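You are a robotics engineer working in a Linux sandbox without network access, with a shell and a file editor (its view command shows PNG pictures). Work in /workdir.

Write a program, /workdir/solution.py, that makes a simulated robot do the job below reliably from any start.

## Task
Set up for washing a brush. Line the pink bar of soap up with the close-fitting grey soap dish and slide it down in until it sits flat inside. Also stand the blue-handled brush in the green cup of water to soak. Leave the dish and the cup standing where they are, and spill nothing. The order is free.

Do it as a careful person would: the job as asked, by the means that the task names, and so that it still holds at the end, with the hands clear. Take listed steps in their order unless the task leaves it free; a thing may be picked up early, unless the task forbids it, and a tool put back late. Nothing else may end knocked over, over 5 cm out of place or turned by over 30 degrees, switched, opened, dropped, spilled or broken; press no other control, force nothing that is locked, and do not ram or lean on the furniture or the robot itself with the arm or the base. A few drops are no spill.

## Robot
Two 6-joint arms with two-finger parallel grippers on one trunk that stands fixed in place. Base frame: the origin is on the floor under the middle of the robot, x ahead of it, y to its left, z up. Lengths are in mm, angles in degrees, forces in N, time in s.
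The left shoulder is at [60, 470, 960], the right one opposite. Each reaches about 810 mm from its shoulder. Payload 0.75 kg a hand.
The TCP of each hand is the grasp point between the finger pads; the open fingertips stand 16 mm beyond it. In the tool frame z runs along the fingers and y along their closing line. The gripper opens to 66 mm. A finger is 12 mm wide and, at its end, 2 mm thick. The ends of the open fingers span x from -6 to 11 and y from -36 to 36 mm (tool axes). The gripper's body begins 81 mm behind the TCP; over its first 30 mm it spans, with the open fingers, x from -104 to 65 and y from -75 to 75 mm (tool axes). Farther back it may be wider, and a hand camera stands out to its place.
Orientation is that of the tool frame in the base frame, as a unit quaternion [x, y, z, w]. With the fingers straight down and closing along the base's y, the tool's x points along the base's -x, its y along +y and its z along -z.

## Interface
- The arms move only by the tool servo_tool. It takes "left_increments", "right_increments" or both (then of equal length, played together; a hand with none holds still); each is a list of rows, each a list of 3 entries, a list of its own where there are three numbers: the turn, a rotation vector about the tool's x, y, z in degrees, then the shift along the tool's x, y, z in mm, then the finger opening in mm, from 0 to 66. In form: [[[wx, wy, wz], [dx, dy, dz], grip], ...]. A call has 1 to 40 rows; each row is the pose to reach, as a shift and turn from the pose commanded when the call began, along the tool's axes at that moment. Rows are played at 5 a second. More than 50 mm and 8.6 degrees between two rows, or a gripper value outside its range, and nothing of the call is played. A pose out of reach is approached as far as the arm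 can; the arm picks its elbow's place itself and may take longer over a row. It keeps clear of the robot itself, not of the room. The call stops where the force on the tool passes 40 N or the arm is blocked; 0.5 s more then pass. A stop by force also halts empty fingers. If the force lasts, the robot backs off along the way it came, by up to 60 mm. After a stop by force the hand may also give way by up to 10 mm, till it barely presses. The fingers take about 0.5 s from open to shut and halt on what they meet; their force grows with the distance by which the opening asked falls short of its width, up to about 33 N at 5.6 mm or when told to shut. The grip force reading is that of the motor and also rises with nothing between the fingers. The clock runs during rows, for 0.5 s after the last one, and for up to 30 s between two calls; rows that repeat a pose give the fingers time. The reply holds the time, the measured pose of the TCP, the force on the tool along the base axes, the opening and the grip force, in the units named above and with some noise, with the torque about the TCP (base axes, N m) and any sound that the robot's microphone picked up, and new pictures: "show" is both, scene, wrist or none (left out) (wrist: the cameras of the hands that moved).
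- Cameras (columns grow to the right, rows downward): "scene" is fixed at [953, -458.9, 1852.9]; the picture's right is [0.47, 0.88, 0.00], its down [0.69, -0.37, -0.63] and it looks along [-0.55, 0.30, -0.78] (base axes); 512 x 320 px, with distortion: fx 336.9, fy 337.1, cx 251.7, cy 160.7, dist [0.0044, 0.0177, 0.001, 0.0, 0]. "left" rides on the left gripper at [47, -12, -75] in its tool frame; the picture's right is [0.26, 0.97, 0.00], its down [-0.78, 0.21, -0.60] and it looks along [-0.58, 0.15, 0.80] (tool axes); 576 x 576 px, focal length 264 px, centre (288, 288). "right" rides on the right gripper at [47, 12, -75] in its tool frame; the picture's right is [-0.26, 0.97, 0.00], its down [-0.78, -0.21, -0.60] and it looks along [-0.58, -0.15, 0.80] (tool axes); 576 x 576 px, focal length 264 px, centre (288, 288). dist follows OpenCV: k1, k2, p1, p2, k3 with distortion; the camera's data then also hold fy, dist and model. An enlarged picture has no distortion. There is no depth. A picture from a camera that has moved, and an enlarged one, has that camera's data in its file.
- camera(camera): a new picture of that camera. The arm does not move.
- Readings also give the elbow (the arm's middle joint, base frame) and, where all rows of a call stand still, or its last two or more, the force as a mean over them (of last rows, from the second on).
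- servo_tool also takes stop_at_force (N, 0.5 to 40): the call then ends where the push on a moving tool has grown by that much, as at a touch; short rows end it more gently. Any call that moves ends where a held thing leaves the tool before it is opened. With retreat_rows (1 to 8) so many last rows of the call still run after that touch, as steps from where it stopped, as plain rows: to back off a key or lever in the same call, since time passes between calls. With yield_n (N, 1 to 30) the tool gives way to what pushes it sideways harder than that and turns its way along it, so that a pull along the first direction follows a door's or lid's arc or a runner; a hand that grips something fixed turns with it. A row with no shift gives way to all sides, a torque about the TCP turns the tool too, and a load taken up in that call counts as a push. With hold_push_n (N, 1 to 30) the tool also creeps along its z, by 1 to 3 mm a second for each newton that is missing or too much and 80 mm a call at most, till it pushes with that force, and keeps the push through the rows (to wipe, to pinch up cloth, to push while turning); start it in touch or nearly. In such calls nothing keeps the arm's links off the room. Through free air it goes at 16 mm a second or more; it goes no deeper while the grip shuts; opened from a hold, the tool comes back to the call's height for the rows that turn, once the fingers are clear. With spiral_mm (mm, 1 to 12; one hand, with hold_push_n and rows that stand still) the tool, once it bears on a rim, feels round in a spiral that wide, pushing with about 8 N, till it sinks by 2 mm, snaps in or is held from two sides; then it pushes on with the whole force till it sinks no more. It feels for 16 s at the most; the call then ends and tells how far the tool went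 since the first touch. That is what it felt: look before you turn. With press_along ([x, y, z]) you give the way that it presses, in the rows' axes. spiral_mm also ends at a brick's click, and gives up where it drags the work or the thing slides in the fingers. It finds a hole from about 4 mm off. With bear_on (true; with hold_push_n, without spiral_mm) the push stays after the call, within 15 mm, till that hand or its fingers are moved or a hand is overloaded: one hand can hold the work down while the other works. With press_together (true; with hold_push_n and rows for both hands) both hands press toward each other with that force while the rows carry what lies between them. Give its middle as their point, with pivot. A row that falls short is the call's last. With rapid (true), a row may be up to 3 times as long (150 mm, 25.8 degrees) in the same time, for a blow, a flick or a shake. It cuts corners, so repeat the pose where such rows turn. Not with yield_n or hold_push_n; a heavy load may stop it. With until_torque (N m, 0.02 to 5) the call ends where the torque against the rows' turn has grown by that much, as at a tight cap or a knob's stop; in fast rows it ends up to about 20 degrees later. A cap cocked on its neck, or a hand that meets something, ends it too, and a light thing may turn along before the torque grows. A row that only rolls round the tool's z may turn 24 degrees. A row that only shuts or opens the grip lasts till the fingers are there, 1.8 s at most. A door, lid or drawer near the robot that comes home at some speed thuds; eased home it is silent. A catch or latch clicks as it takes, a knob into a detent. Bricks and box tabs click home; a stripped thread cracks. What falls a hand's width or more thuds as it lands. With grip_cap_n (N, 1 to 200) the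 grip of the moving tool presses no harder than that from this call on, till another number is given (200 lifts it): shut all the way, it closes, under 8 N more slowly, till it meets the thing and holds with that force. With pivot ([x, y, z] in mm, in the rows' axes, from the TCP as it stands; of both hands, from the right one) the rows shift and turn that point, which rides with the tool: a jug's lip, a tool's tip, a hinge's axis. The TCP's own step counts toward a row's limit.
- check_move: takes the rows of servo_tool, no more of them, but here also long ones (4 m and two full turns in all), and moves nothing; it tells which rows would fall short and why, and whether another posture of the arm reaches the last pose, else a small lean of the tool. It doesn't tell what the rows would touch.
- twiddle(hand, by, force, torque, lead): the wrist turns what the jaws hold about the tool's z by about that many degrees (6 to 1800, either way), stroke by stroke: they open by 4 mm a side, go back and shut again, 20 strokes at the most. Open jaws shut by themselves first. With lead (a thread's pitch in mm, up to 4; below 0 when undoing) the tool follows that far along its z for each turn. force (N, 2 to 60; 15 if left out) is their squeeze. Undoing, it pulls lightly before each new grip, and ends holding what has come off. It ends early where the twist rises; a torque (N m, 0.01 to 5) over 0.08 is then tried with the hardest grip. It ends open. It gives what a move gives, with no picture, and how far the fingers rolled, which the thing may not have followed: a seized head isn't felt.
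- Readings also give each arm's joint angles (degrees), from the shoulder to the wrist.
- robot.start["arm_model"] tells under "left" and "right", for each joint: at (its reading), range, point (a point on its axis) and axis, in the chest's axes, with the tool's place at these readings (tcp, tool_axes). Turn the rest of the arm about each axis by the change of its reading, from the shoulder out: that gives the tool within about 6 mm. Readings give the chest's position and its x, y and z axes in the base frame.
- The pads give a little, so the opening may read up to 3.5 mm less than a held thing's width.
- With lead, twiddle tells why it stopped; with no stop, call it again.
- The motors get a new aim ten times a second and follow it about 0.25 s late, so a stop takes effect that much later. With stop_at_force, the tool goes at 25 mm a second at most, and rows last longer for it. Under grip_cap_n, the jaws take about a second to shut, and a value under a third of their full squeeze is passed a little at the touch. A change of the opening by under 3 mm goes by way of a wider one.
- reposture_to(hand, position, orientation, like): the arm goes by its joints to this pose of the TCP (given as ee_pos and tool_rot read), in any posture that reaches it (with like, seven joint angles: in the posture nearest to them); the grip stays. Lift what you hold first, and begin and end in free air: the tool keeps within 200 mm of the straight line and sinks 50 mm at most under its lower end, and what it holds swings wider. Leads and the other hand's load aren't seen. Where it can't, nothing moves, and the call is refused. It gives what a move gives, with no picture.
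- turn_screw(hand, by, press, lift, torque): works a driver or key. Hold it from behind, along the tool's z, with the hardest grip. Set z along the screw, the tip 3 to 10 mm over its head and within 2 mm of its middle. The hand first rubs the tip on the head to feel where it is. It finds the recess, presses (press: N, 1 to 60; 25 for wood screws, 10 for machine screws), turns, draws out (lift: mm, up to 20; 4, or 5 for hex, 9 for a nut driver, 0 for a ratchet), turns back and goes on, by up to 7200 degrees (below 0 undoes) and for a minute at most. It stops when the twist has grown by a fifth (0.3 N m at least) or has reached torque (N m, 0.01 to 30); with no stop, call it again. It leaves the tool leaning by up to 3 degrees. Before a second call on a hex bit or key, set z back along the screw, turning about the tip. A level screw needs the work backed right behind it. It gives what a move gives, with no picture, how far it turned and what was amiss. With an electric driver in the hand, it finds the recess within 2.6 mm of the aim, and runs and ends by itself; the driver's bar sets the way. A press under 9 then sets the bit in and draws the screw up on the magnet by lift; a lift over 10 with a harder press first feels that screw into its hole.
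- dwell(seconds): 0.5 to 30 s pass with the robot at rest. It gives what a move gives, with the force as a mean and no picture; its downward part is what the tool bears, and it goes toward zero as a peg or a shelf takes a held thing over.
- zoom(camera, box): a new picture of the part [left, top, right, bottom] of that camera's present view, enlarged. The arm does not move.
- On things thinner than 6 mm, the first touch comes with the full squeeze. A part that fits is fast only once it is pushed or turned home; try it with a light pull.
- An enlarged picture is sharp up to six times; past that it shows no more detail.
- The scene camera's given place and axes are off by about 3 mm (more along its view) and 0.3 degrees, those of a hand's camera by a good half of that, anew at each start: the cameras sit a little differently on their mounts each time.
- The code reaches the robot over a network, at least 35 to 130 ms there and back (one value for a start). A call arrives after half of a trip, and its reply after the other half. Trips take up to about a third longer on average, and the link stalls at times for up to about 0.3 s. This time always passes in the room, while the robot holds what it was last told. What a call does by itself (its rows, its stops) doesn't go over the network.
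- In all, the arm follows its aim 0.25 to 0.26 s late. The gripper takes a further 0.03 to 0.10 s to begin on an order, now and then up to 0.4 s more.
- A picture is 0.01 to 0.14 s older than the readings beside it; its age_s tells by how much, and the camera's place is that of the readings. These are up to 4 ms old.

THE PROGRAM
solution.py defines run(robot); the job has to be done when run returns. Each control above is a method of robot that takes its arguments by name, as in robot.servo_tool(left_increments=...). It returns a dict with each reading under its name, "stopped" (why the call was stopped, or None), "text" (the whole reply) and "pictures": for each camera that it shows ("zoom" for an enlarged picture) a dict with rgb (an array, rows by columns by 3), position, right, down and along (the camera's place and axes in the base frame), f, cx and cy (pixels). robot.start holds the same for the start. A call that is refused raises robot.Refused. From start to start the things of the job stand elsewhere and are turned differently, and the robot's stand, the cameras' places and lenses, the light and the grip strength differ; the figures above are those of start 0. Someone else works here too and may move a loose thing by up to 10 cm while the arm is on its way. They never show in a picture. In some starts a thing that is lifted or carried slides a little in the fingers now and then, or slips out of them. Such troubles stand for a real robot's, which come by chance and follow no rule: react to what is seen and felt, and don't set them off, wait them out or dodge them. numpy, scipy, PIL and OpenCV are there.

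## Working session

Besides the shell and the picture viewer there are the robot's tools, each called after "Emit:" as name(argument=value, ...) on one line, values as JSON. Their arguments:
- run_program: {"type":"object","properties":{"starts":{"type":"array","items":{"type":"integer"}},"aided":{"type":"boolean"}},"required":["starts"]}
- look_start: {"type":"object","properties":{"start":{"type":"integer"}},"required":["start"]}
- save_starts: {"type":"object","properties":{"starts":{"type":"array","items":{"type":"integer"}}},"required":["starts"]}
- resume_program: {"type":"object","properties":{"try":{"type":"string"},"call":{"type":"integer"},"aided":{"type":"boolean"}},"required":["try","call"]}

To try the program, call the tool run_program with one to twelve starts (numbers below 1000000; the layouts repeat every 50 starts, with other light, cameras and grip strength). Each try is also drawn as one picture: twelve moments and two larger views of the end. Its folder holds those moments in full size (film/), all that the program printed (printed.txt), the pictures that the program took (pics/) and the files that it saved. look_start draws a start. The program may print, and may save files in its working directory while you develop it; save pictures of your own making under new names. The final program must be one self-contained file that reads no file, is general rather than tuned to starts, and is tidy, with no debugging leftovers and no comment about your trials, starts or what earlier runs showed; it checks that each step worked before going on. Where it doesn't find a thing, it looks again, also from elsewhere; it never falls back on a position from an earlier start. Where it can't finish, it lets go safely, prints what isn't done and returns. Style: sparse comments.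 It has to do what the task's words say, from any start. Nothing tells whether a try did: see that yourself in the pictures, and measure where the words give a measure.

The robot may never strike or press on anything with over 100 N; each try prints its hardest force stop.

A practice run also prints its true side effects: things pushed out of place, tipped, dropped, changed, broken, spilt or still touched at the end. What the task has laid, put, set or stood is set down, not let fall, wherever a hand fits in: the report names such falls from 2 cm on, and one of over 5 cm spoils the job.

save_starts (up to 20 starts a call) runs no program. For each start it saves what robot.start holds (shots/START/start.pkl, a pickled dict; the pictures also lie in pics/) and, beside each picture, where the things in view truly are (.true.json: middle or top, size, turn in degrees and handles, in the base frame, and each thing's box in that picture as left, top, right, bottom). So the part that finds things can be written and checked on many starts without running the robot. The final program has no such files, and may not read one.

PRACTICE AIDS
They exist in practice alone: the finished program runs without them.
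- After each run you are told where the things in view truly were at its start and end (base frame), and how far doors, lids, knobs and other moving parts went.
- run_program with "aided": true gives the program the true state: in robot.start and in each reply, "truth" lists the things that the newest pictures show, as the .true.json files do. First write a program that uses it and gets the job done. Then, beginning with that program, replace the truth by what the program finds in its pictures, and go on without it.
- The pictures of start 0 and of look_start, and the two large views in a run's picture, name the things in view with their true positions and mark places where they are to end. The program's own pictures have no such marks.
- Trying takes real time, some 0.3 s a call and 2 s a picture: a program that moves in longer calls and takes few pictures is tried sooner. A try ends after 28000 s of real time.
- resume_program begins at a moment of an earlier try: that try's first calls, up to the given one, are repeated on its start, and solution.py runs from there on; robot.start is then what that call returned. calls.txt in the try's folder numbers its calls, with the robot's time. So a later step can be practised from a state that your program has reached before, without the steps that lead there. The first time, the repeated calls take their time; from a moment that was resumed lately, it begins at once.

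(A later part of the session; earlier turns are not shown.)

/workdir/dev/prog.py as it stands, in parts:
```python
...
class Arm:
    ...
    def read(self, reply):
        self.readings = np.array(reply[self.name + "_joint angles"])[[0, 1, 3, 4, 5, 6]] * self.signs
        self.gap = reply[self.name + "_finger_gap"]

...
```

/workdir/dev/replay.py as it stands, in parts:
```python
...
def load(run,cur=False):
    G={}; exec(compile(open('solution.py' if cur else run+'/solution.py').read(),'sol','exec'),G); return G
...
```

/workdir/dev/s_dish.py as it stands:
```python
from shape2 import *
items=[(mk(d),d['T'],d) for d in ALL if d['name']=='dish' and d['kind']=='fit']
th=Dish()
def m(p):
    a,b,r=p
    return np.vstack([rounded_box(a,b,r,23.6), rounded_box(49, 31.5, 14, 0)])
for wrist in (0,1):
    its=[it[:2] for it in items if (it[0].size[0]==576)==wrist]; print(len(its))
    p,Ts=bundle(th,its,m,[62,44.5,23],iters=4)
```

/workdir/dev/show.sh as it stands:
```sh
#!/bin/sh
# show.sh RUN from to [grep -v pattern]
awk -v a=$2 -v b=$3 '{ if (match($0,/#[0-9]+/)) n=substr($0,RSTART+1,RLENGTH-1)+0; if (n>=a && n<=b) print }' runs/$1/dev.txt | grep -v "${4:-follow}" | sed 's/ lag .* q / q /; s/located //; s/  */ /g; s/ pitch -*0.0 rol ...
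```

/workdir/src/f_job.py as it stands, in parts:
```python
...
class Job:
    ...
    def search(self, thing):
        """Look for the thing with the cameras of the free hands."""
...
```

```bash
cd /workdir && for s in 24 2; do echo == $s; n=$(grep -n "DROP" runs/025_start$s/dev.txt | cut -d: -f1); tail -n +$n runs/025_start$s/dev.txt | grep -v "TRUTH\|detect cup\|fit cup\|detect dish\|detect brush" | sed 's/ lag .* q / q /; s/located //; s/  */ /g' | cut -c1-150 | head -42; done
```

```text
== 24
DROP soap [-77.0 11.0 55.0] yaw -166.4 pitch -0.
 #30 grip right 66 gap 66.1 force 0.0
 #31 t35.7 follow right miss [-0.1 -0.4 0.1 0.3 -0.6 1.5] q [ -0.1 -19.9 90.5 -0.1 109.0 -0.2] F 8 gap 66.1
Setback with the soap: dropped on purpose.
 #35 fit dish v1 sup 0.84 vis 0.74 [526.6 -51.8 860.0] yaw 52.6 pitch -0.0 roll 0.0 d [ 0.0 0.0 0.8 -0.3 1.6 0.0]
 #36 detect soap [(0.5, [433.0, -128.0], 49)]
 #42 detect soap [(0.65, [471.0, -113.0], 49)]
 #42 detect soap [(0.62, [470.0, -112.0], 52)]
 #42 detect soap [(0.47, [446.0, -118.0], 150)]
 #42 detect soap [(0.69, [434.0, -129.0], 53)]
 #43 detect soap [(0.47, [446.0, -118.0], 151)]
 #44 detect soap [(0.46, [446.0, -118.0], 151)]
 #45 detect soap [(0.47, [446.0, -118.0], 151)]
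 #46 detect soap [(0.48, [446.0, -118.0], 151)]
 #47 t42.7 follow left miss [-0.2 -0.4 -0.2 0.7 -0.8 1.6] q [-20.2 10.3 68.1 -5.7 115.2 -21.8] F 18 gap 66.1
 #48 hand left True off [ 0.9 0.4 0.0 -5.4 1.2 0.0] [9.0 5.1 0.5] at [ 393.2 325.1 1113.0] 2.5s
 #48 detect soap [(0.33, [735.0, 322.0], 46)]
 #49 t46.8 follow left miss [ 0.2 0.4 0.0 -0.3 -0.5 -1.6] q [-45.5 27.3 42.0 -14.2 100.8 -51.7] F 28 gap 66.1
 #50 hand left True off [ 1.0 0.3 -0.2 -4.9 1.2 0.2] [10.7 4.8 0.9] at [ 391.2 84.0 1116.7] 2.0s
 #50 detect soap [(0.9, [475.0, -117.0], 40)]
#53 GRASP soap right tilt 25 x 0 at [ 474.9 -117.3 875.0] yaw 39.9 pitch -0.0 roll 0.0 0.1s
 #54 t54.7 follow right miss [-0.4 -0.2 0.5 0.3 1.1 0.8] q [41.0 21.8 81.4 -0.9 51.9 1.0] F 17 gap 66.1
 #55 hand right True off [-0.4 0.1 0.0 1.3 -0.3 1.7] [ 0.7 -3.7 -0.2] at [ 471.8 -118.8 967.0] 2.4s
 #56 fit soap v2 sup 0.42 vis 1.87 [ 470.5 -112.2 877.8] yaw 54.0 pitch -3.9 roll -1.5 d [-1.0 -4.1 14.0 -0.2 6.7 2.8]
 #56 fit soap v2 sup 0.99 vis 1.86 [ 464.8 -112.7 888.7] yaw 66.4 pitch -26.8 roll -7.6 d [ -2.1 -28.2 23.9 -4.9 10.0 13.7]
 #56 stamp -11.0 (true tilt 29 [464.0, -109.0, 889.0])
#56 GRASP soap right tilt -30 x 0 at [ 464.8 -112.7 888.7] yaw 66.4 pitch -26.8 roll -11.0 0.1s
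 #57 t58.1 follow right miss [-0.2 0.4 0.0 -0.2 -1.3 -0.6] q [ 46.2 40.3 44.6 -11.4 92.7 -15.3] F 29 gap 66.1
 #58 hand right True off [-0.4 0.0 0.0 1.3 -0.2 1.9] [-0.0 -4.3 -0.1] at [ 466.1 -107.6 982.2] 2.0s
 #59 fit soap v2 sup 1.00 vis 2.00 [ 464.6 -113.1 888.5] yaw 66.0 pitch -27.6 roll -8.6 d [ 2.5 -0.7 -0.5 -0.5 0.1 0.0]
 #59 stamp -11.2 (true tilt 29 [464.0, -109.0, 889.0])
 #60 t61.4 follow right miss [ 0.2 -0.0 0.1 -0.1 2.0 0.6] q [ 46.3 42.4 50.6 -11.1 86.0 -12.9] F 8 gap 66.1
 #61 t63.0 follow right miss [ 0.1 0.1 -0.1 0.2 -0.5 -2.7] q [ 46.1 42.2 51.6 -11.1 85.4 -12.8] F 28 gap 66.1
 #62 t64.4 follow right miss [ 0.2 0.1 -0.2 0.4 -0.4 3.0] q [ 46.1 42.1 50.7 -11.1 86.3 -12.9] F 8 gap 66.1
 #63 hand right True off [-0.4 0.0 -0.0 1.3 -0.1 1.9] [ 0.2 -3.9 -0.1] at [ 467.7 -105.5 932.0] 1.9s
 #64 fit soap v2 sup 1.00 vis 1.92 [ 464.6 -112.9 888.5] yaw 66.0 pitch -27.2 roll -8.7 d [ 2.8 0.4 0.1 0.1 0.1 -0.0]
 #64 stamp -10.4 (true tilt 29 [464.0, -109.0, 889.0])
 #65 t68.2 follow right miss [ 0.3 -0.2 -0.2 -1.2 0.7 2.2] q [ 46.1 43.1 55.3 -10.7 81.1 -12.4] F 8 gap 66.1
 #66 t69.6 follow right miss [-0.0 0.1 -0.2 -1.3 0.6 -2.5] q [ 46.1 43.6 55.3 -10.7 81.0 -12.4] F 15 gap 66.1
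 #67 hand right True off [-0.4 -0.0 -0.1 1.3 -0.1 1.8] [ 0.4 -3.8 -0.0] at [ 466.3 -104.5 894.1] 1.9s
 #68 fit soap v2 sup 0.96 vis 1.57 [ 464.6 -112.8 888.7] yaw 66.2 pitch -27.1 roll -7.9 d [ 3.0 0.1 0.2 0.2 -0.0 0.1]
 #68 stamp -9.6 (true tilt 29 [464.0, -109.0, 889.0])
== 2
DROP soap [ -6.1 -65.8 55.0] yaw 10.6 pitch -0.0 
 #53 grip right 66 gap 65.9 force 0.1
 #54 t67.0 follow right miss [ 0.1 -0.5 0.2 -0.0 -0.3 1.7] q [ -0.1 -20.0 90.5 0.1 109.0 -0.3] F 4 gap 65.9
Setback with the soap: dropped on purpose.
 #58 fit dish v1 sup 0.74 vis 0.76 [529.4 -89.4 860.0] yaw 39.8 pitch -0.0 roll 0.0 d [ 0.0 0.0 -0.3 1.0 -0.9 0.0]
 #59 detect soap [(0.89, [572.0, -145.0], 38)]
 #65 detect soap [(0.95, [572.0, -146.0], 39)]
 #65 detect soap [(0.92, [572.0, -145.0], 38)]
 #65 detect soap [(0.95, [572.0, -146.0], 39)]
 #65 detect soap [(0.92, [572.0, -145.0], 38)]
 #66 detect soap [(0.9, [572.0, -145.0], 38)]
 #69 t76.6 follow right miss [ 0.3 0.2 -0.2 -0.5 1.0 0.1] q [38.4 41.4 44.5 -1.9 76.3 8.7] F 26 gap 65.9
 #70 hand right True off [ 0.7 0.0 0.3 -4.0 -0.2 0.5] [-5.2 6.1 -0.2] at [530.5 -94.2 975.8] 2.1s
 #71 t79.6 follow right miss [-0.5 0.7 -0.1 -0.7 -1.9 -7.4] q [38.1 44.5 45.5 -2.1 75.9 8.4] F 28 gap 65.9
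 #72 t81.2 follow right miss [-0.0 -0.1 0.1 0.4 -1.4 1.8] q [38.1 43.9 45.0 -2.2 76.1 8.2] F 8 gap 65.9
 #73 t82.9 follow right miss [-0.0 -0.1 0.1 0.2 -0.2 1.5] q [38.2 44.1 44.7 -2.2 76.2 8.3] F 25 gap 65.9
 #74 hand right True off [ 0.7 0.0 0.2 -4.1 -0.0 0.5] [-4.8 6.5 -0.2] at [533.8 -96.9 947.7] 2.3s
 #75 grip right 0 gap 0.0 force 17.9
 #76 t88.2 follow right miss [-0.1 0.1 0.1 -0.2 1.1 1.3] q [38.3 44.9 50.9 -2.3 69.5 8.7] F 4 gap 0.0
 #77 t90.0 follow right miss [-0.2 0.1 0.1 -0.6 0.4 -2.4] q [38.3 44.9 51.6 -2.4 68.9 8.7] F 8 gap 0.0
 #78 t91.5 follow right miss [ 0.0 0.1 -0.1 -0.7 0.7 -1.4] q [38.3 44.7 51.8 -2.3 68.7 8.9] F 30 gap 0.0
 #80 t98.0 follow right miss [ 0.1 -0.0 0.1 0.7 0.4 2.8] q [30.4 45.9 48.8 0.0 70.2 0.3] F 21 gap 0.0
#80 RAKED (true tilt 11 [573.0, -143.0, 875.0])
 #81 grip right 14.0 gap 14.0 force 0.1
 #82 t101.7 follow right miss [-0.1 0.1 -0.0 -0.0 -1.2 -0.5] q [30.3 45.7 47.4 -0.2 71.9 0.2] F 9 gap 14.0
 #83 t106.9 follow right miss [-0.2 -0.1 0.4 0.5 0.7 -0.6] q [ 0.4 -19.8 90.8 -0.3 108.9 -0.1] F 8 gap 14.0
 #85 grip right 66 gap 65.5 force 0.1
 #87 fit dish v1 sup 0.76 vis 0.76 [529.0 -89.1 860.0] yaw 38.3 pitch -0.0 roll 0.0 d [ 0.0 0.0 -1.5 -0.1 0.5 0.0]
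 #88 detect soap [(0.91, [572.0, -145.0], 38)]
 #89 detect soap [(0.9, [572.0, -145.0], 39)]
#91 GRASP soap right tilt 20 x 0 at [ 572.2 -145.4 875.0] yaw 38.6 pitch -0.0 roll 0.0 0.0s
 #92 t116.4 follow right miss [ 0.2 0.1 0.3 -0.9 1.6 -1.7] q [30.8 39.5 50.8 3.1 69.9 -8.7] F 25 gap 65.5
 #93 hand right True off [ 0.6 -0.1 0.1 -3.9 0.2 0.5] [-3.6 6.6 0.0] at [ 570.3 -145.4 965.6] 2.2s
 #94 fit soap v2 sup 0.88 vis 2.00 [ 572.0 -144.9 875.5] yaw 39.7 pitch 0.1 roll 4.4 d [4.4 0.1 1.1 0.1 0.5 0.5]
 #94 stamp 13.9 (true tilt 11 [573.0, -143.0, 875.0])
#94 GRASP soap right tilt 25 x 0 at [ 572.0 -144.9 875.5] yaw 39.7 pitch 0.1 roll 13.9 0.0s
 #95 t119.5 follow right miss [-0.5 0.1 -0.2 -0.0 -1.6 -0.7] q [ 25.5 37.2 56.7 19.7 65.8 -15.8] F 28 gap 65.5
 #96 hand right True off [ 0.6 -0.0 0.1 -3.8 0.2 0.4] [-3.4 6.8 -0.0] at [ 569.6 -149.7 965.2] 2.0s
 #97 fit soap v2 sup 0.89 vis 2.00 [ 572.2 -145.1 875.6] yaw 39.4 pitch 0.7 roll 7.3 d [-6.6 0.6 -0.4 0.0 -0.3 0.1]
 #97 stamp 13.1 (true tilt 11 [573.0, -143.0, 875.0])
 #98 t123.4 follow right miss [-0.0 0.5 0.2 -0.6 -1.8 -2.9] q [ 25.6 39.4 63.1 20.7 58.2 -18.8] F 7 gap 65.5
 #99 t125.0 follow right miss [ 0.1 -0.9 -0.1 2.0 1.4 4.4] q [ 26.0 38.9 62.8 20.0 57.4 -18.1] F 7 gap 65.5
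```

View /workdir/runs/025_start24/film.png

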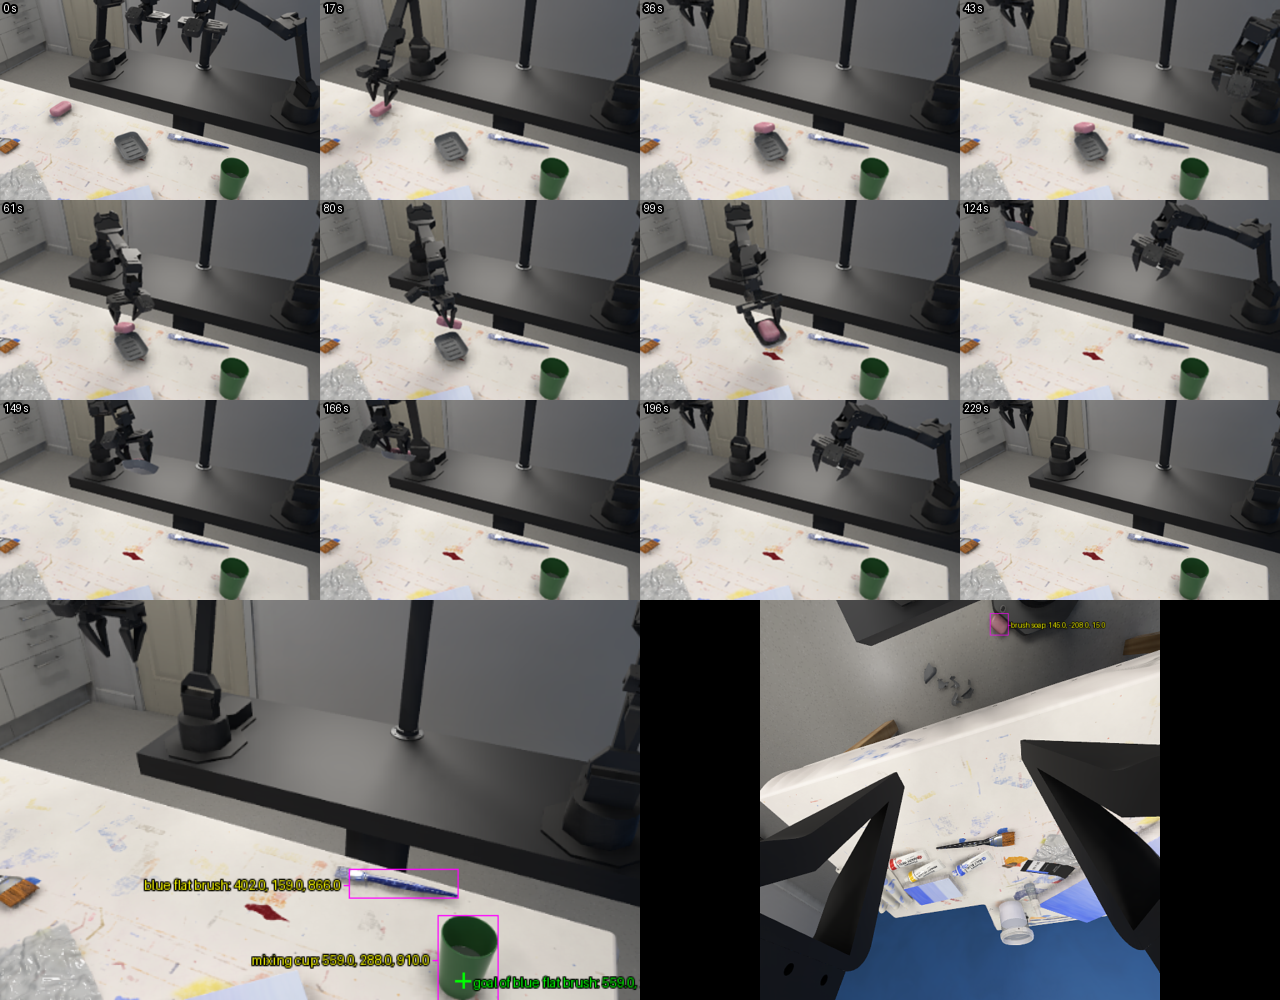

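```bash
cd /workdir && dev/show.sh 025_start24 69 100 "detect cup\|fit cup\|detect brush"; python - <<'E'
import pickle
log=pickle.load(open('runs/025_start24/log.pkl','rb'))
for i in range(69,96):
    n,k,r=log[i]
    t={x['name']:x for x in r.get('truth',[])}
    s,d=t.get('brush soap',{}),t.get('soap dish',{})
    print(i,n[:6],r.get('right_ee_pos'),r.get('right_wrist_force'),r.get('right_finger_gap'),r.get('right_finger_force'),'soap',s.get('centre'),s.get('tilt'),'dish',d.get('top',d.get('centre')),d.get('tilt'))
E
```

```text
 #69 grip right 0 gap 53.5 force 31.9
 #70 t74.5 follow right miss [ 0.2 -0.2 0.1 -0.4 1.0 0.5] q [ 46.1 42.7 51.4 -10.6 85.4 -13.3] F 13 gap 53.5
#70 PICKED soap gap 53.5
 #71 hand right True off [-0.4 0.0 -0.0 1.3 -0.2 1.9] [ 0.3 -4.2 -0.1] at [ 466.8 -104.5 921.6] 2.4s
 #72 fit soap v1 sup 0.73 vis 0.77 [ 463.1 -112.9 915.6] yaw 68.6 pitch -30.2 roll -10.3 d [ 0.0 -3.2 1.4 -1.4 0.9 -0.3]
 #72 stamp -7.8 (true tilt 29 [463.0, -109.0, 917.0])
 #72 inhand [-8.9 0.1 -6.4] yaw 2.1 pitch -33.2 roll 2.4
 #73 detect dish [(1.0, [526.0, -53.0], 53)]
 #73 fit dish v1 sup 0.92 vis 0.74 [526.0 -53.1 860.0] yaw 53.2 d [ 0.0 0.0 0.7 -1.5 -0.2 0.0]
 #75 t84.2 follow right miss [-0.5 -0.3 0.5 -0.1 -0.6 -1.7] q [ 38.7 36.0 70.3 14.7 43.0 159.9] F 6 gap 53.2
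 #76 hand right True off [-0.3 0.0 0.0 1.3 -0.3 1.7] [-0.0 -3.7 -0.2] at [518.2 -60.9 915.4] 1.8s
 #77 fit soap v1 sup 0.77 vis 0.77 [524.6 -52.4 915.4] yaw -125.9 pitch -0.1 roll 0.6 d [ 0.0 0.1 0.3 0.4 -0.2 0.6]
 #77 stamp -1.3 (true tilt 5 [523.0, -49.0, 915.0])
 #77 inhand [-8.9 -0.2 -5.8] yaw 2.4 pitch -33.1 roll 0.7
 #77 fit dish v2 sup 0.76 vis 0.78 [526.9 -53.0 860.0] yaw 52.0 d [ 0.0 0.0 -1.1 0.7 -0.7 0.0]
 #78 t86.9 follow right miss [-0.3 0.2 0.2 -0.8 0.2 0.0] q [ 39.5 36.6 71.4 11.6 40.5 163.2] F 5 gap 53.2
 #79 hand right True off [-0.3 0.1 0.0 1.4 -0.3 1.7] [-0.0 -3.9 -0.2] at [519.4 -61.5 903.6] 2.2s
 #80 fit soap v1 sup 0.88 vis 0.76 [526.3 -53.0 903.4] yaw -128.5 pitch -1.2 roll -0.0 d [-0.0 -0.8 -0.7 -0.4 0.0 -0.1]
 #80 stamp -1.0 (true tilt 4 [525.0, -50.0, 904.0])
 #80 inhand [-9.2 -0.2 -6.1] yaw 1.6 pitch -33.9 roll 0.3
 #80 fit dish v2 sup 0.79 vis 1.10 [526.8 -53.2 860.0] yaw 52.1 d [ 0.0 0.0 0.0 -0.2 -0.1 0.0]
 #81 t89.3 follow right miss [ 0.0 0.0 0.1 0.3 0.1 -0.2] q [ 39.5 37.0 73.5 12.3 36.9 161.3] F 5 gap 53.2
 #82 hand right True off [-0.3 0.0 -0.0 1.2 -0.3 1.7] [-0.1 -3.5 -0.1] at [520.3 -61.0 893.8] 1.7s
 #83 fit soap v1 sup 0.83 vis 0.76 [527.1 -52.2 893.7] yaw -127.9 pitch -0.1 roll 0.1 d [-0.0 -0.1 -0.2 -0.1 -0.0 -0.2]
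 #83 stamp 0.1 (true tilt 5 [525.0, -50.0, 894.0])
 #83 inhand [-9.1 -0.2 -6.2] yaw 1.4 pitch -34.0 roll 0.3
 #83 fit dish v2 sup 0.81 vis 1.20 [527.0 -52.9 860.0] yaw 52.1 d [0.0 0.0 0.1 0.3 0.0 0.0]
 #84 t92.1 follow right miss [ 0.3 -0.5 -0.2 1.8 0.5 2.5] q [ 39.4 37.4 74.3 12.6 35.0 160.7] F 8 gap 53.2
 #85 t93.6 follow right miss [ 0.1 -0.1 -0.2 0.5 -0.2 0.9] q [ 39.4 37.4 74.5 12.7 35.2 160.7] F 4 gap 53.2
 #86 grip right 61 gap 59.8 force 0.0
 #87 t99.1 follow right miss [-0.8 0.8 -0.1 -1.4 -2.1 -5.7] q [ 39.1 33.8 68.8 10.6 45.9 163.2] F 10 gap 60.9
#87 RELEASED
 #88 hand right True off [-0.3 0.0 -0.0 1.3 -0.2 1.7] [ 0.4 -3.7 -0.2] at [520.2 -66.1 942.3] 2.3s
 #89 fit soap v2 sup 0.06 vis 2.00 [525.7 -54.1 878.7] yaw 51.3 pitch 3.8 roll -0.0 d [-0.0 3.8 -0.9 -1.7 0.3 -5.3]
 #89 detect soap [(0.54, [464.0, -95.0], 50)]
#89 HOME? soap False [-58.3 18.6 28.0] yaw -2.5
 #91 t107.2 follow right miss [ 0.1 -0.5 0.1 0.5 1.0 -0.8] q [ 0.2 -20.1 91.1 0.1 108.5 0.1] F 11 gap 61.2
 #93 grip right 66 gap 61.2 force 0.1
 #95 fit dish v1 sup 0.00 vis 0.74 [527.0 -52.9 860.0] yaw 52.1 d [ 0.0 0.0 -0.0 -0.0 -0.0 0.0]
 #100 detect dish [(0.19, [394.0, 94.0], 103)]
 #100 detect dish [(0.35, [392.0, 107.0], 123)]
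69 servo_ [466.7, -101.7, 894.0] [-4.7, -5.1, 3.5] 53.5 31.9 soap [462.0, -109.0, 889.0] 29 dish [526.0, -49.0, 872.0] 0
70 servo_ [467.1, -101.0, 922.2] [7.6, 8.1, -5.8] 53.5 32.8 soap [463.0, -109.0, 917.0] 29 dish [526.0, -49.0, 872.0] 0
71 camera None None None None soap [463.0, -109.0, 917.0] 29 dish [526.0, -49.0, 872.0] 0
72 zoom None None None None soap [463.0, -109.0, 917.0] 29 dish [526.0, -49.0, 872.0] 0
73 zoom None None None None soap [463.0, -109.0, 917.0] 29 dish [526.0, -49.0, 872.0] 0
74 servo_ [494.6, -78.4, 947.1] [18.9, 17.3, 1.3] 53.2 32.1 soap [489.0, -72.0, 942.0] 35 dish [526.0, -49.0, 872.0] 0
75 servo_ [517.0, -57.3, 914.9] [2.2, 2.3, 4.7] 53.2 31.8 soap [523.0, -49.0, 916.0] 5 dish [526.0, -49.0, 872.0] 0
76 camera None None None None soap [523.0, -49.0, 916.0] 5 dish [526.0, -49.0, 872.0] 0
77 zoom None None None None soap [523.0, -49.0, 915.0] 5 dish [526.0, -49.0, 872.0] 0
78 servo_ [518.1, -57.7, 903.2] [-1.4, -1.3, 4.2] 53.2 31.6 soap [525.0, -50.0, 904.0] 4 dish [526.0, -49.0, 872.0] 0
79 camera None None None None soap [525.0, -50.0, 904.0] 4 dish [526.0, -49.0, 872.0] 0
80 zoom None None None None soap [525.0, -50.0, 904.0] 4 dish [526.0, -49.0, 872.0] 0
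81 servo_ [519.1, -57.5, 893.3] [2.0, 1.1, 4.5] 53.2 31.8 soap [525.0, -50.0, 894.0] 5 dish [526.0, -49.0, 872.0] 0
82 camera None None None None soap [525.0, -50.0, 894.0] 5 dish [526.0, -49.0, 872.0] 0
83 zoom None None None None soap [525.0, -50.0, 894.0] 5 dish [526.0, -49.0, 872.0] 0
84 servo_ [520.3, -57.6, 885.7] [3.9, 5.0, 5.4] 53.2 31.8 soap [527.0, -50.0, 886.0] 5 dish [526.0, -49.0, 872.0] 0
85 servo_ [519.2, -58.3, 884.1] [1.6, 1.1, 3.6] 53.2 31.3 soap [526.0, -50.0, 885.0] 2 dish [526.0, -49.0, 872.0] 0
86 servo_ [518.1, -59.0, 882.5] [2.3, 2.5, 6.4] 59.8 0.0 soap [525.0, -50.0, 884.0] 0 dish [526.0, -49.0, 872.0] 0
87 servo_ [518.8, -62.7, 941.5] [1.1, 2.2, -10.2] 60.9 0.1 soap [526.0, -54.0, 943.0] 2 dish [526.0, -53.0, 930.0] 2
88 camera None None None None soap [526.0, -54.0, 943.0] 2 dish [526.0, -53.0, 930.0] 2
89 zoom None None None None soap [527.0, -54.0, 944.0] 2 dish [527.0, -53.0, 932.0] 2
90 servo_ [404.6, -277.2, 1067.0] [15.4, 8.7, 3.6] 61.2 0.1 soap [392.0, -261.0, 1055.0] 34 dish [404.0, -272.0, 1051.0] 34
91 servo_ [297.8, -471.9, 1160.2] [3.2, -0.2, -10.7] 61.2 0.1 soap [277.0, -473.0, 1146.0] 37 dish [295.0, -471.0, 1143.0] 35
92 repost [298.1, -470.3, 1158.6] [-2.1, 0.9, 0.1] 61.2 0.1 soap [277.0, -471.0, 1144.0] 37 dish [295.0, -469.0, 1141.0] 35
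93 servo_ [298.3, -470.2, 1158.0] [-1.8, 1.0, -1.6] 61.2 0.1 soap [277.0, -471.0, 1143.0] 37 dish [295.0, -469.0, 1140.0] 35
94 zoom None None None None soap [277.0, -471.0, 1143.0] 37 dish [295.0, -469.0, 1140.0] 35
95 zoom None None None None soap [277.0, -471.0, 1143.0] 37 dish [295.0, -469.0, 1140.0] 35
```

```bash
cd /workdir && dev/show.sh 025_start2 100 175 "follow\|detect cup\|fit cup\|detect brush\|hand" | cut -c1-120; python - <<'E'
import pickle
log=pickle.load(open('runs/025_start2/log.pkl','rb'))
last=None
for i in range(69,len(log)):
    n,k,r=log[i]
    t={x['name']:x for x in r.get('truth',[])}
    s,d=t.get('brush soap',{}),t.get('soap dish',{})
    c=d.get('top',d.get('centre')),d.get('tilt')
    if c!=last and d: print(i,n[:6],r.get('right_ee_pos'),r.get('right_finger_gap'),'soap',s.get('centre'),s.get('tilt'),'dish',c); last=c
E
```

```text
 #102 fit soap v2 sup 0.87 vis 1.87 [ 572.0 -145.5 875.3] yaw 38.9 pitch 0.6 roll 8.3 d [-4.8 -0.2 -0.4 -0.4 -0.3 -0.3]
 #102 stamp 13.1 (true tilt 11 [573.0, -143.0, 875.0])
 #106 fit soap v2 sup 0.91 vis 1.70 [ 572.4 -146.3 874.4] yaw 39.6 pitch 0.5 roll 6.8 d [-6.3 0.0 0.7 -0.2 -1.0 -0.7]
 #106 stamp 12.5 (true tilt 11 [573.0, -143.0, 875.0])
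 #107 grip right 0 gap 58.0 force 22.3
#108 PICKED soap gap 57.2
 #110 fit soap v1 sup 0.96 vis 0.90 [ 575.1 -144.7 912.3] yaw 39.4 pitch -1.5 roll 12.5 d [-0.0 -3.2 0.9 2.6 -0.8 1.2]
 #110 stamp 24.0 (true tilt 19 [575.0, -143.0, 915.0])
 #111 detect dish [(1.0, [509.0, -138.0], 124)]
 #111 fit dish v1 sup 0.15 vis 0.72 [530.9 -91.0 860.0] yaw 22.9 d [ 0.0 0.0 -15.3 0.3 -2.7 0.0]
 #112 detect dish [(1.0, [509.0, -139.0], 123)]
 #112 fit dish v1 sup 0.14 vis 0.74 [530.9 -91.0 860.0] yaw 23.8 d [ 0.0 0.0 -14.5 0.3 -2.6 0.0]
 #115 fit soap v1 sup 0.82 vis 0.92 [ 510.1 -138.7 915.2] yaw 120.7 pitch -3.5 roll 0.7 d [ 0.0 -3.1 -2.2 -0.4 -1.1 0.4]
 #115 stamp -3.1 (true tilt 5 [511.0, -137.0, 915.0])
 #115 fit dish v2 sup 0.10 vis 0.87 [ 516.9 -132.7 860.0] yaw 118.1 d [ 0.0 0.0 -5.3 0.9 -9.7 0.0]
 #115 fit dish v2 sup 0.17 vis 0.65 [ 531.9 -149.3 860.0] yaw 119.7 d [ 0.0 0.0 -3.6 -21.3 -13.1 0.0]
Coming in afresh with the soap: the dish is not where it was.
 #117 detect dish [(0.93, [462.0, -174.0], 123)]
 #117 fit dish v1 sup 0.00 vis 0.36 [ 509.2 -138.8 860.0] yaw 123.4 d [ 0.0 0.0 0.0 -0.0 0.0 0.0]
 #118 detect dish [(0.93, [463.0, -174.0], 122)]
 #118 fit dish v1 sup 0.00 vis 0.37 [ 509.2 -138.8 860.0] yaw 123.4 d [ 0.0 0.0 0.0 -0.0 0.0 0.0]
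 #120 fit soap v1 sup 0.94 vis 0.90 [ 508.8 -138.6 922.6] yaw 121.5 pitch -1.9 roll -3.3 d [-0.0 1.0 0.7 -0.0 0.8 0.1]
 #120 stamp -1.4 (true tilt 5 [510.0, -137.0, 924.0])
 #121 detect dish [(0.84, [469.0, -150.0], 32)]
 #121 fit dish v1 sup 0.70 vis 0.33 [ 463.2 -174.0 860.0] yaw 122.3 d [ 0.0 0.0 -0.1 -0.2 -0.6 0.0]
 #125 fit soap v1 sup 0.90 vis 0.90 [ 464.2 -173.4 919.3] yaw 122.1 pitch -1.3 roll -0.6 d [-0.0 -1.2 0.0 -0.1 -0.1 0.3]
 #125 stamp -1.6 (true tilt 4 [465.0, -172.0, 920.0])
 #125 fit dish v1 sup 0.00 vis 0.36 [ 463.2 -174.0 860.0] yaw 122.3 d [0.0 0.0 0.0 0.0 0.0 0.0]
 #125 fit dish v1 sup 0.21 vis 0.39 [ 482.9 -170.0 860.0] yaw 104.4 d [ 0.0 0.0 -18.0 -7.2 -18.7 0.0]
Coming in afresh with the soap: the dish is not where it was.
 #126 detect dish [(1.0, [414.0, -206.0], 122)]
 #126 fit dish v1 sup 0.00 vis 0.33 [ 463.2 -174.0 860.0] yaw 122.3 d [0.0 0.0 0.0 0.0 0.0 0.0]
 #127 detect dish [(0.97, [414.0, -207.0], 123)]
 #127 fit dish v1 sup 0.00 vis 0.33 [ 463.2 -174.0 860.0] yaw 122.3 d [0.0 0.0 0.0 0.0 0.0 0.0]
 #129 fit soap v1 sup 0.92 vis 0.92 [ 464.1 -173.3 919.2] yaw 122.5 pitch -1.4 roll -1.6 d [ 0.0 -0.2 0.4 0.1 -0.0 -0.2]
 #129 stamp -1.6 (true tilt 4 [465.0, -173.0, 919.0])
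 #130 detect dish [(0.97, [413.0, -206.0], 123)]
 #130 fit dish v1 sup 0.74 vis 0.35 [ 413.6 -206.2 860.0] yaw 122.8 d [0.0 0.0 0.1 0.8 0.2 0.0]
 #133 fit soap v1 sup 0.94 vis 0.89 [ 413.3 -205.0 917.9] yaw 123.6 pitch -0.1 roll -0.2 d [ 0.0 -0.2 0.1 0.0 0.3 0.2]
 #133 stamp 0.7 (true tilt 3 [415.0, -205.0, 919.0])
 #133 fit dish v1 sup 0.33 vis 0.39 [ 427.1 -206.7 860.0] yaw 116.8 d [ 0.0 0.0 -6.0 -7.7 -11.1 0.0]
 #133 fit dish v1 sup 0.19 vis 0.54 [ 429.7 -206.9 860.0] yaw 127.1 d [ 0.0 0.0 4.3 -9.4 -13.2 0.0]
Setback with the soap: the dish is not where it was.
#133 REST [ 455.0 -340.0 875.0] yaw 60.0 cost 0.4 0.1s
 #136 fit soap v1 sup 0.92 vis 0.89 [ 459.3 -345.7 918.8] yaw 58.3 pitch 0.6 roll -0.1 d [-0.0 0.9 -1.1 -0.2 -0.3 -0.2]
 #136 stamp -1.1 (true tilt 4 [460.0, -343.0, 919.0])
 #140 fit soap v1 sup 0.83 vis 0.92 [ 457.4 -341.3 889.4] yaw 59.8 pitch -0.4 roll -0.4 d [-0.0 -0.4 -0.3 0.1 -2.0 -0.8]
 #140 stamp -2.3 (true tilt 5 [458.0, -339.0, 890.0])
 #143 grip right 61 gap 64.4 force 7.1
#144 RELEASED
 #147 grip right 66 gap 65.9 force 0.0
 #149 detect dish [(1.0, [392.0, -307.0], 61)]
 #149 fit dish v1 sup 0.24 vis 0.54 [ 426.2 -201.7 860.0] yaw 115.8 d [ 0.0 0.0 -7.0 -3.1 -13.1 0.0]
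 #150 detect dish [(1.0, [392.0, -307.0], 61)]
 #150 fit dish v1 sup 0.22 vis 0.64 [ 424.6 -199.4 860.0] yaw 117.3 d [ 0.0 0.0 -5.5 -0.2 -12.9 0.0]
 #151 detect soap [(1.0, [454.0, -342.0], 63)]
 #152 detect soap [(1.0, [454.0, -342.0], 63)]
#154 GRASP soap right tilt -5 x 0 at [ 453.7 -341.6 875.0] yaw 62.6 0.1s
 #157 fit soap v2 sup 0.99 vis 2.00 [ 453.8 -341.3 875.3] yaw 61.5 pitch 1.0 roll -3.9 d [-3.9 1.1 -1.0 0.3 0.0 0.3]
 #157 stamp 0.9 (true tilt 0 [456.0, -339.0, 875.0])
#157 GRASP soap right tilt -5 x 0 at [ 453.8 -341.3 875.3] yaw 61.5 pitch 1.0 roll 0.9 0.1s
 #160 fit soap v2 sup 0.99 vis 2.00 [ 453.7 -341.3 875.4] yaw 61.5 pitch 0.9 roll -3.6 d [-4.5 -0.2 0.0 -0.0 0.1 -0.0]
 #160 stamp 2.1 (true tilt 0 [456.0, -339.0, 875.0])
 #163 fit soap v2 sup 0.98 vis 1.74 [ 453.9 -341.4 875.2] yaw 61.7 pitch 0.8 roll -3.3 d [-5.4 -0.0 0.1 -0.0 -0.2 -0.2]
 #163 stamp 0.5 (true tilt 0 [456.0, -339.0, 875.0])
 #167 fit soap v2 sup 1.00 vis 1.35 [ 455.7 -342.7 874.8] yaw 62.0 pitch -0.5 roll -3.9 d [-4.4 -1.4 0.3 -0.3 -2.2 -0.3]
 #167 stamp 0.9 (true tilt 0 [457.0, -340.0, 875.0])
 #168 grip right 0 gap 62.3 force 21.7
Setback with the soap: the fingers missed it.
 #169 grip right 66 gap 65.9 force 0.0
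 #174 detect dish [(1.0, [397.0, -308.0], 60)]
 #174 fit dish v1 sup 0.90 vis 0.68 [ 397.1 -308.3 860.0] yaw 60.5 d [ 0.0 0.0 -0.8 1.5 -5.4 0.0]
 #175 detect soap [(1.0, [458.0, -343.0], 63)]
69 servo_ [531.6, -95.2, 977.3] 65.9 soap [573.0, -143.0, 875.0] 11 dish ([529.0, -86.0, 872.0], 0)
83 servo_ [298.7, -458.8, 1161.8] 14.0 soap [573.0, -143.0, 875.0] 11 dish ([529.0, -86.0, 870.0], None)
92 servo_ [572.0, -146.5, 967.2] 65.5 soap [573.0, -143.0, 875.0] 11 dish ([529.0, -86.0, 872.0], 0)
107 servo_ [575.0, -150.0, 891.5] 58.0 soap [575.0, -144.0, 879.0] 19 dish ([531.0, -87.0, 872.0], 0)
108 servo_ [575.1, -149.6, 926.8] 57.2 soap [575.0, -143.0, 914.0] 19 dish ([533.0, -88.0, 902.0], 7)
110 zoom None None soap [575.0, -143.0, 915.0] 19 dish ([533.0, -88.0, 903.0], 7)
113 servo_ [512.0, -143.8, 929.3] 58.3 soap [511.0, -137.0, 915.0] 6 dish ([455.0, -170.0, 884.0], 19)
115 zoom None None soap [511.0, -137.0, 915.0] 5 dish ([455.0, -170.0, 883.0], 19)
116 servo_ [511.5, -144.0, 937.0] 57.2 soap [510.0, -137.0, 923.0] 5 dish ([456.0, -168.0, 887.0], 26)
117 zoom None None soap [510.0, -137.0, 923.0] 5 dish ([457.0, -168.0, 887.0], 26)
119 camera None None soap [510.0, -137.0, 923.0] 5 dish ([457.0, -168.0, 887.0], 27)
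122 servo_ [468.2, -176.2, 938.6] 57.2 soap [466.0, -171.0, 925.0] 5 dish ([414.0, -202.0, 888.0], 28)
123 servo_ [467.3, -177.9, 933.2] 57.2 soap [465.0, -172.0, 920.0] 4 dish ([412.0, -205.0, 886.0], 24)
125 zoom None None soap [465.0, -172.0, 920.0] 4 dish ([412.0, -205.0, 886.0], 23)
130 zoom None None soap [465.0, -173.0, 919.0] 4 dish ([411.0, -205.0, 886.0], 23)
131 servo_ [417.5, -209.1, 931.6] 57.2 soap [415.0, -205.0, 919.0] 3 dish ([363.0, -239.0, 885.0], 25)
134 servo_ [457.5, -346.6, 927.8] 57.6 soap [460.0, -343.0, 919.0] 4 dish ([406.0, -310.0, 886.0], 23)
136 zoom None None soap [460.0, -343.0, 919.0] 4 dish ([407.0, -310.0, 885.0], 23)
137 servo_ [454.5, -344.2, 899.7] 61.2 soap [458.0, -340.0, 890.0] 6 dish ([396.0, -306.0, 872.0], 0)
138 servo_ [454.9, -342.8, 900.0] 61.2 soap [458.0, -339.0, 890.0] 5 dish ([396.0, -305.0, 872.0], 0)
143 servo_ [455.5, -342.2, 890.2] 64.4 soap [459.0, -339.0, 875.0] 0 dish ([397.0, -305.0, 872.0], 0)
144 servo_ [445.4, -336.2, 952.2] 61.6 soap [456.0, -339.0, 875.0] 0 dish ([391.0, -304.0, 872.0], 0)
164 servo_ [455.2, -332.2, 882.0] 65.9 soap [457.0, -340.0, 875.0] 0 dish ([394.0, -305.0, 872.0], 0)
168 servo_ [456.5, -331.5, 882.0] 62.3 soap [458.0, -340.0, 875.0] 0 dish ([397.0, -305.0, 872.0], 0)
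206 servo_ [474.4, -352.4, 892.5] 65.5 soap [469.0, -344.0, 875.0] 11 dish ([402.0, -308.0, 883.0], 19)
207 servo_ [472.2, -351.0, 886.2] 65.9 soap [470.0, -345.0, 875.0] 11 dish ([403.0, -308.0, 893.0], 39)
209 servo_ [471.8, -350.9, 885.3] 54.4 soap [471.0, -346.0, 875.0] 9 dish ([388.0, -300.0, 872.0], 0)
```

```bash
cd /workdir && python - <<'E'
import pickle,glob,numpy as np,re
rel=[];hold=[]
for d in sorted(glob.glob('runs/01[2-9]_*')+glob.glob('runs/02[0-5]_*')):
    try: L=open(d+'/dev.txt').read().splitlines()
    except: continue
    inh=None
    for i,l in enumerate(L):
        m=re.search(r'inhand \[(.*?)\] yaw (\S+) pitch (\S+) roll (\S+)',l)
        if m: inh=[float(x) for x in m.group(1).split()]+[float(m.group(k)) for k in (2,3,4)]
        m=re.search(r'grip (\w+) 61 gap (\S+) force (\S+)',l)
        if m: rel.append((float(m.group(2)),float(m.group(3)),d[5:],inh))
        m=re.search(r'PICKED soap gap (\S+)',l)
        if m: hold.append((float(m.group(1)),d[5:]))
print(len(rel)); 
for r in sorted(rel,key=lambda r:r[0])[:16]: print(r)
print(np.percentile([r[0] for r in rel],[10,25,50,75,90]))
print(sorted(hold)[:5],sorted(hold)[-14:])
I=np.array([r[3] for r in rel]); print(np.percentile(I,[2,10,50,90,98],axis=0).round(1))
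E
grep -n "inner\|wall" dev/shape*.py dev/s_dish.py | head
```

```text
109
(59.7, 0.0, '019_start40', [-7.7, 0.2, -8.8, 3.3, -32.8, -1.7])
(59.8, 0.0, '025_start24', [-9.1, -0.2, -6.2, 1.4, -34.0, 0.3])
(60.3, 0.0, '022_start43', [-7.3, -0.2, -9.8, -177.1, 32.9, -8.7])
(60.5, 0.4, '016_start29', [-4.3, 0.3, -15.4, 0.3, -32.9, -0.2])
(60.5, 0.0, '016_start48', [-6.5, -0.3, -8.5, -6.9, -31.3, 10.2])
(60.5, 0.0, '017_start16', [-1.5, -0.3, -20.2, -0.1, -17.5, 0.2])
(60.5, 0.1, '017_start48', [-7.0, 0.5, -11.5, -6.2, -33.6, 11.9])
(60.5, 0.1, '019_start26', [-1.8, -0.4, -12.1, 0.4, 6.0, -0.0])
(60.5, 0.1, '020_start12', [-5.3, 0.1, -12.6, -178.1, 28.1, -13.5])
(60.5, 0.0, '021_start31', [-8.2, -0.3, -7.6, -177.6, 26.9, -3.5])
(60.5, 0.0, '021_start31', [-4.2, -0.4, -7.7, -177.5, 10.3, 1.5])
(60.5, 0.6, '021_start9', [-0.8, -0.3, -14.6, -179.3, -24.5, 3.0])
(60.5, 0.0, '022_start41', [-8.2, -0.7, -6.3, -178.9, 27.6, -1.3])
(60.6, 0.0, '017_start22', [-9.3, 0.3, -4.8, 3.2, -33.2, -1.3])
(60.6, 0.1, '022_start47', [-3.9, -0.1, -9.9, 1.1, -12.7, -4.1])
(60.6, 0.1, '024_start13', [-21.7, -0.0, -24.1, 175.5, 35.1, -4.7])
[60.5 60.8 61.  61.2 61.4]
[(51.7, '019_start34'), (51.9, '024_start13'), (51.9, '024_start7'), (51.9, '025_start7'), (52.0, '020_start18')] [(53.9, '022_start41'), (53.9, '022_start47'), (54.0, '017_start16'), (54.0, '020_start2'), (54.0, '025_start2'), (54.1, '016_start29'), (54.1, '016_start29'), (54.3, '016_start6'), (54.3, '021_start9'), (54.4, '025_start2'), (54.6, '020_start12'), (55.0, '016_start48'), (55.6, '017_start48'), (57.2, '025_start2')]
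[[ -20.9   -1.   -22.  -179.9  -44.3   -8.1]
 [  -9.1   -0.6  -15.5 -179.1  -33.4   -2.2]
 [  -4.9   -0.2   -8.     0.4    1.9   -0.2]
 [  -0.7    0.4   -5.3  178.7   32.7    2. ]
 [   5.1    0.8   -3.8  179.8   34.3    8.5]]
```

```bash
cd /workdir && python - <<'E'
import pickle,cv2,numpy as np
log=pickle.load(open('runs/025_start24/log.pkl','rb'))
ims=[]
for i in (82,88):
    p=list(log[i][2]['pictures'].values())[0]; im=cv2.imdecode(p['rgb'],1); ims.append(im)
for i in (83,89):
    p=list(log[i][2]['pictures'].values())[0]; im=cv2.imdecode(p['rgb'],1); print(im.shape); ims.append(cv2.resize(im,(576,360)))
out=np.vstack([np.hstack(ims[:2]),np.hstack(ims[2:])])
cv2.imwrite('v.png',out[...,::-1])
E
```

```text
(320, 512, 3)
(320, 512, 3)
```

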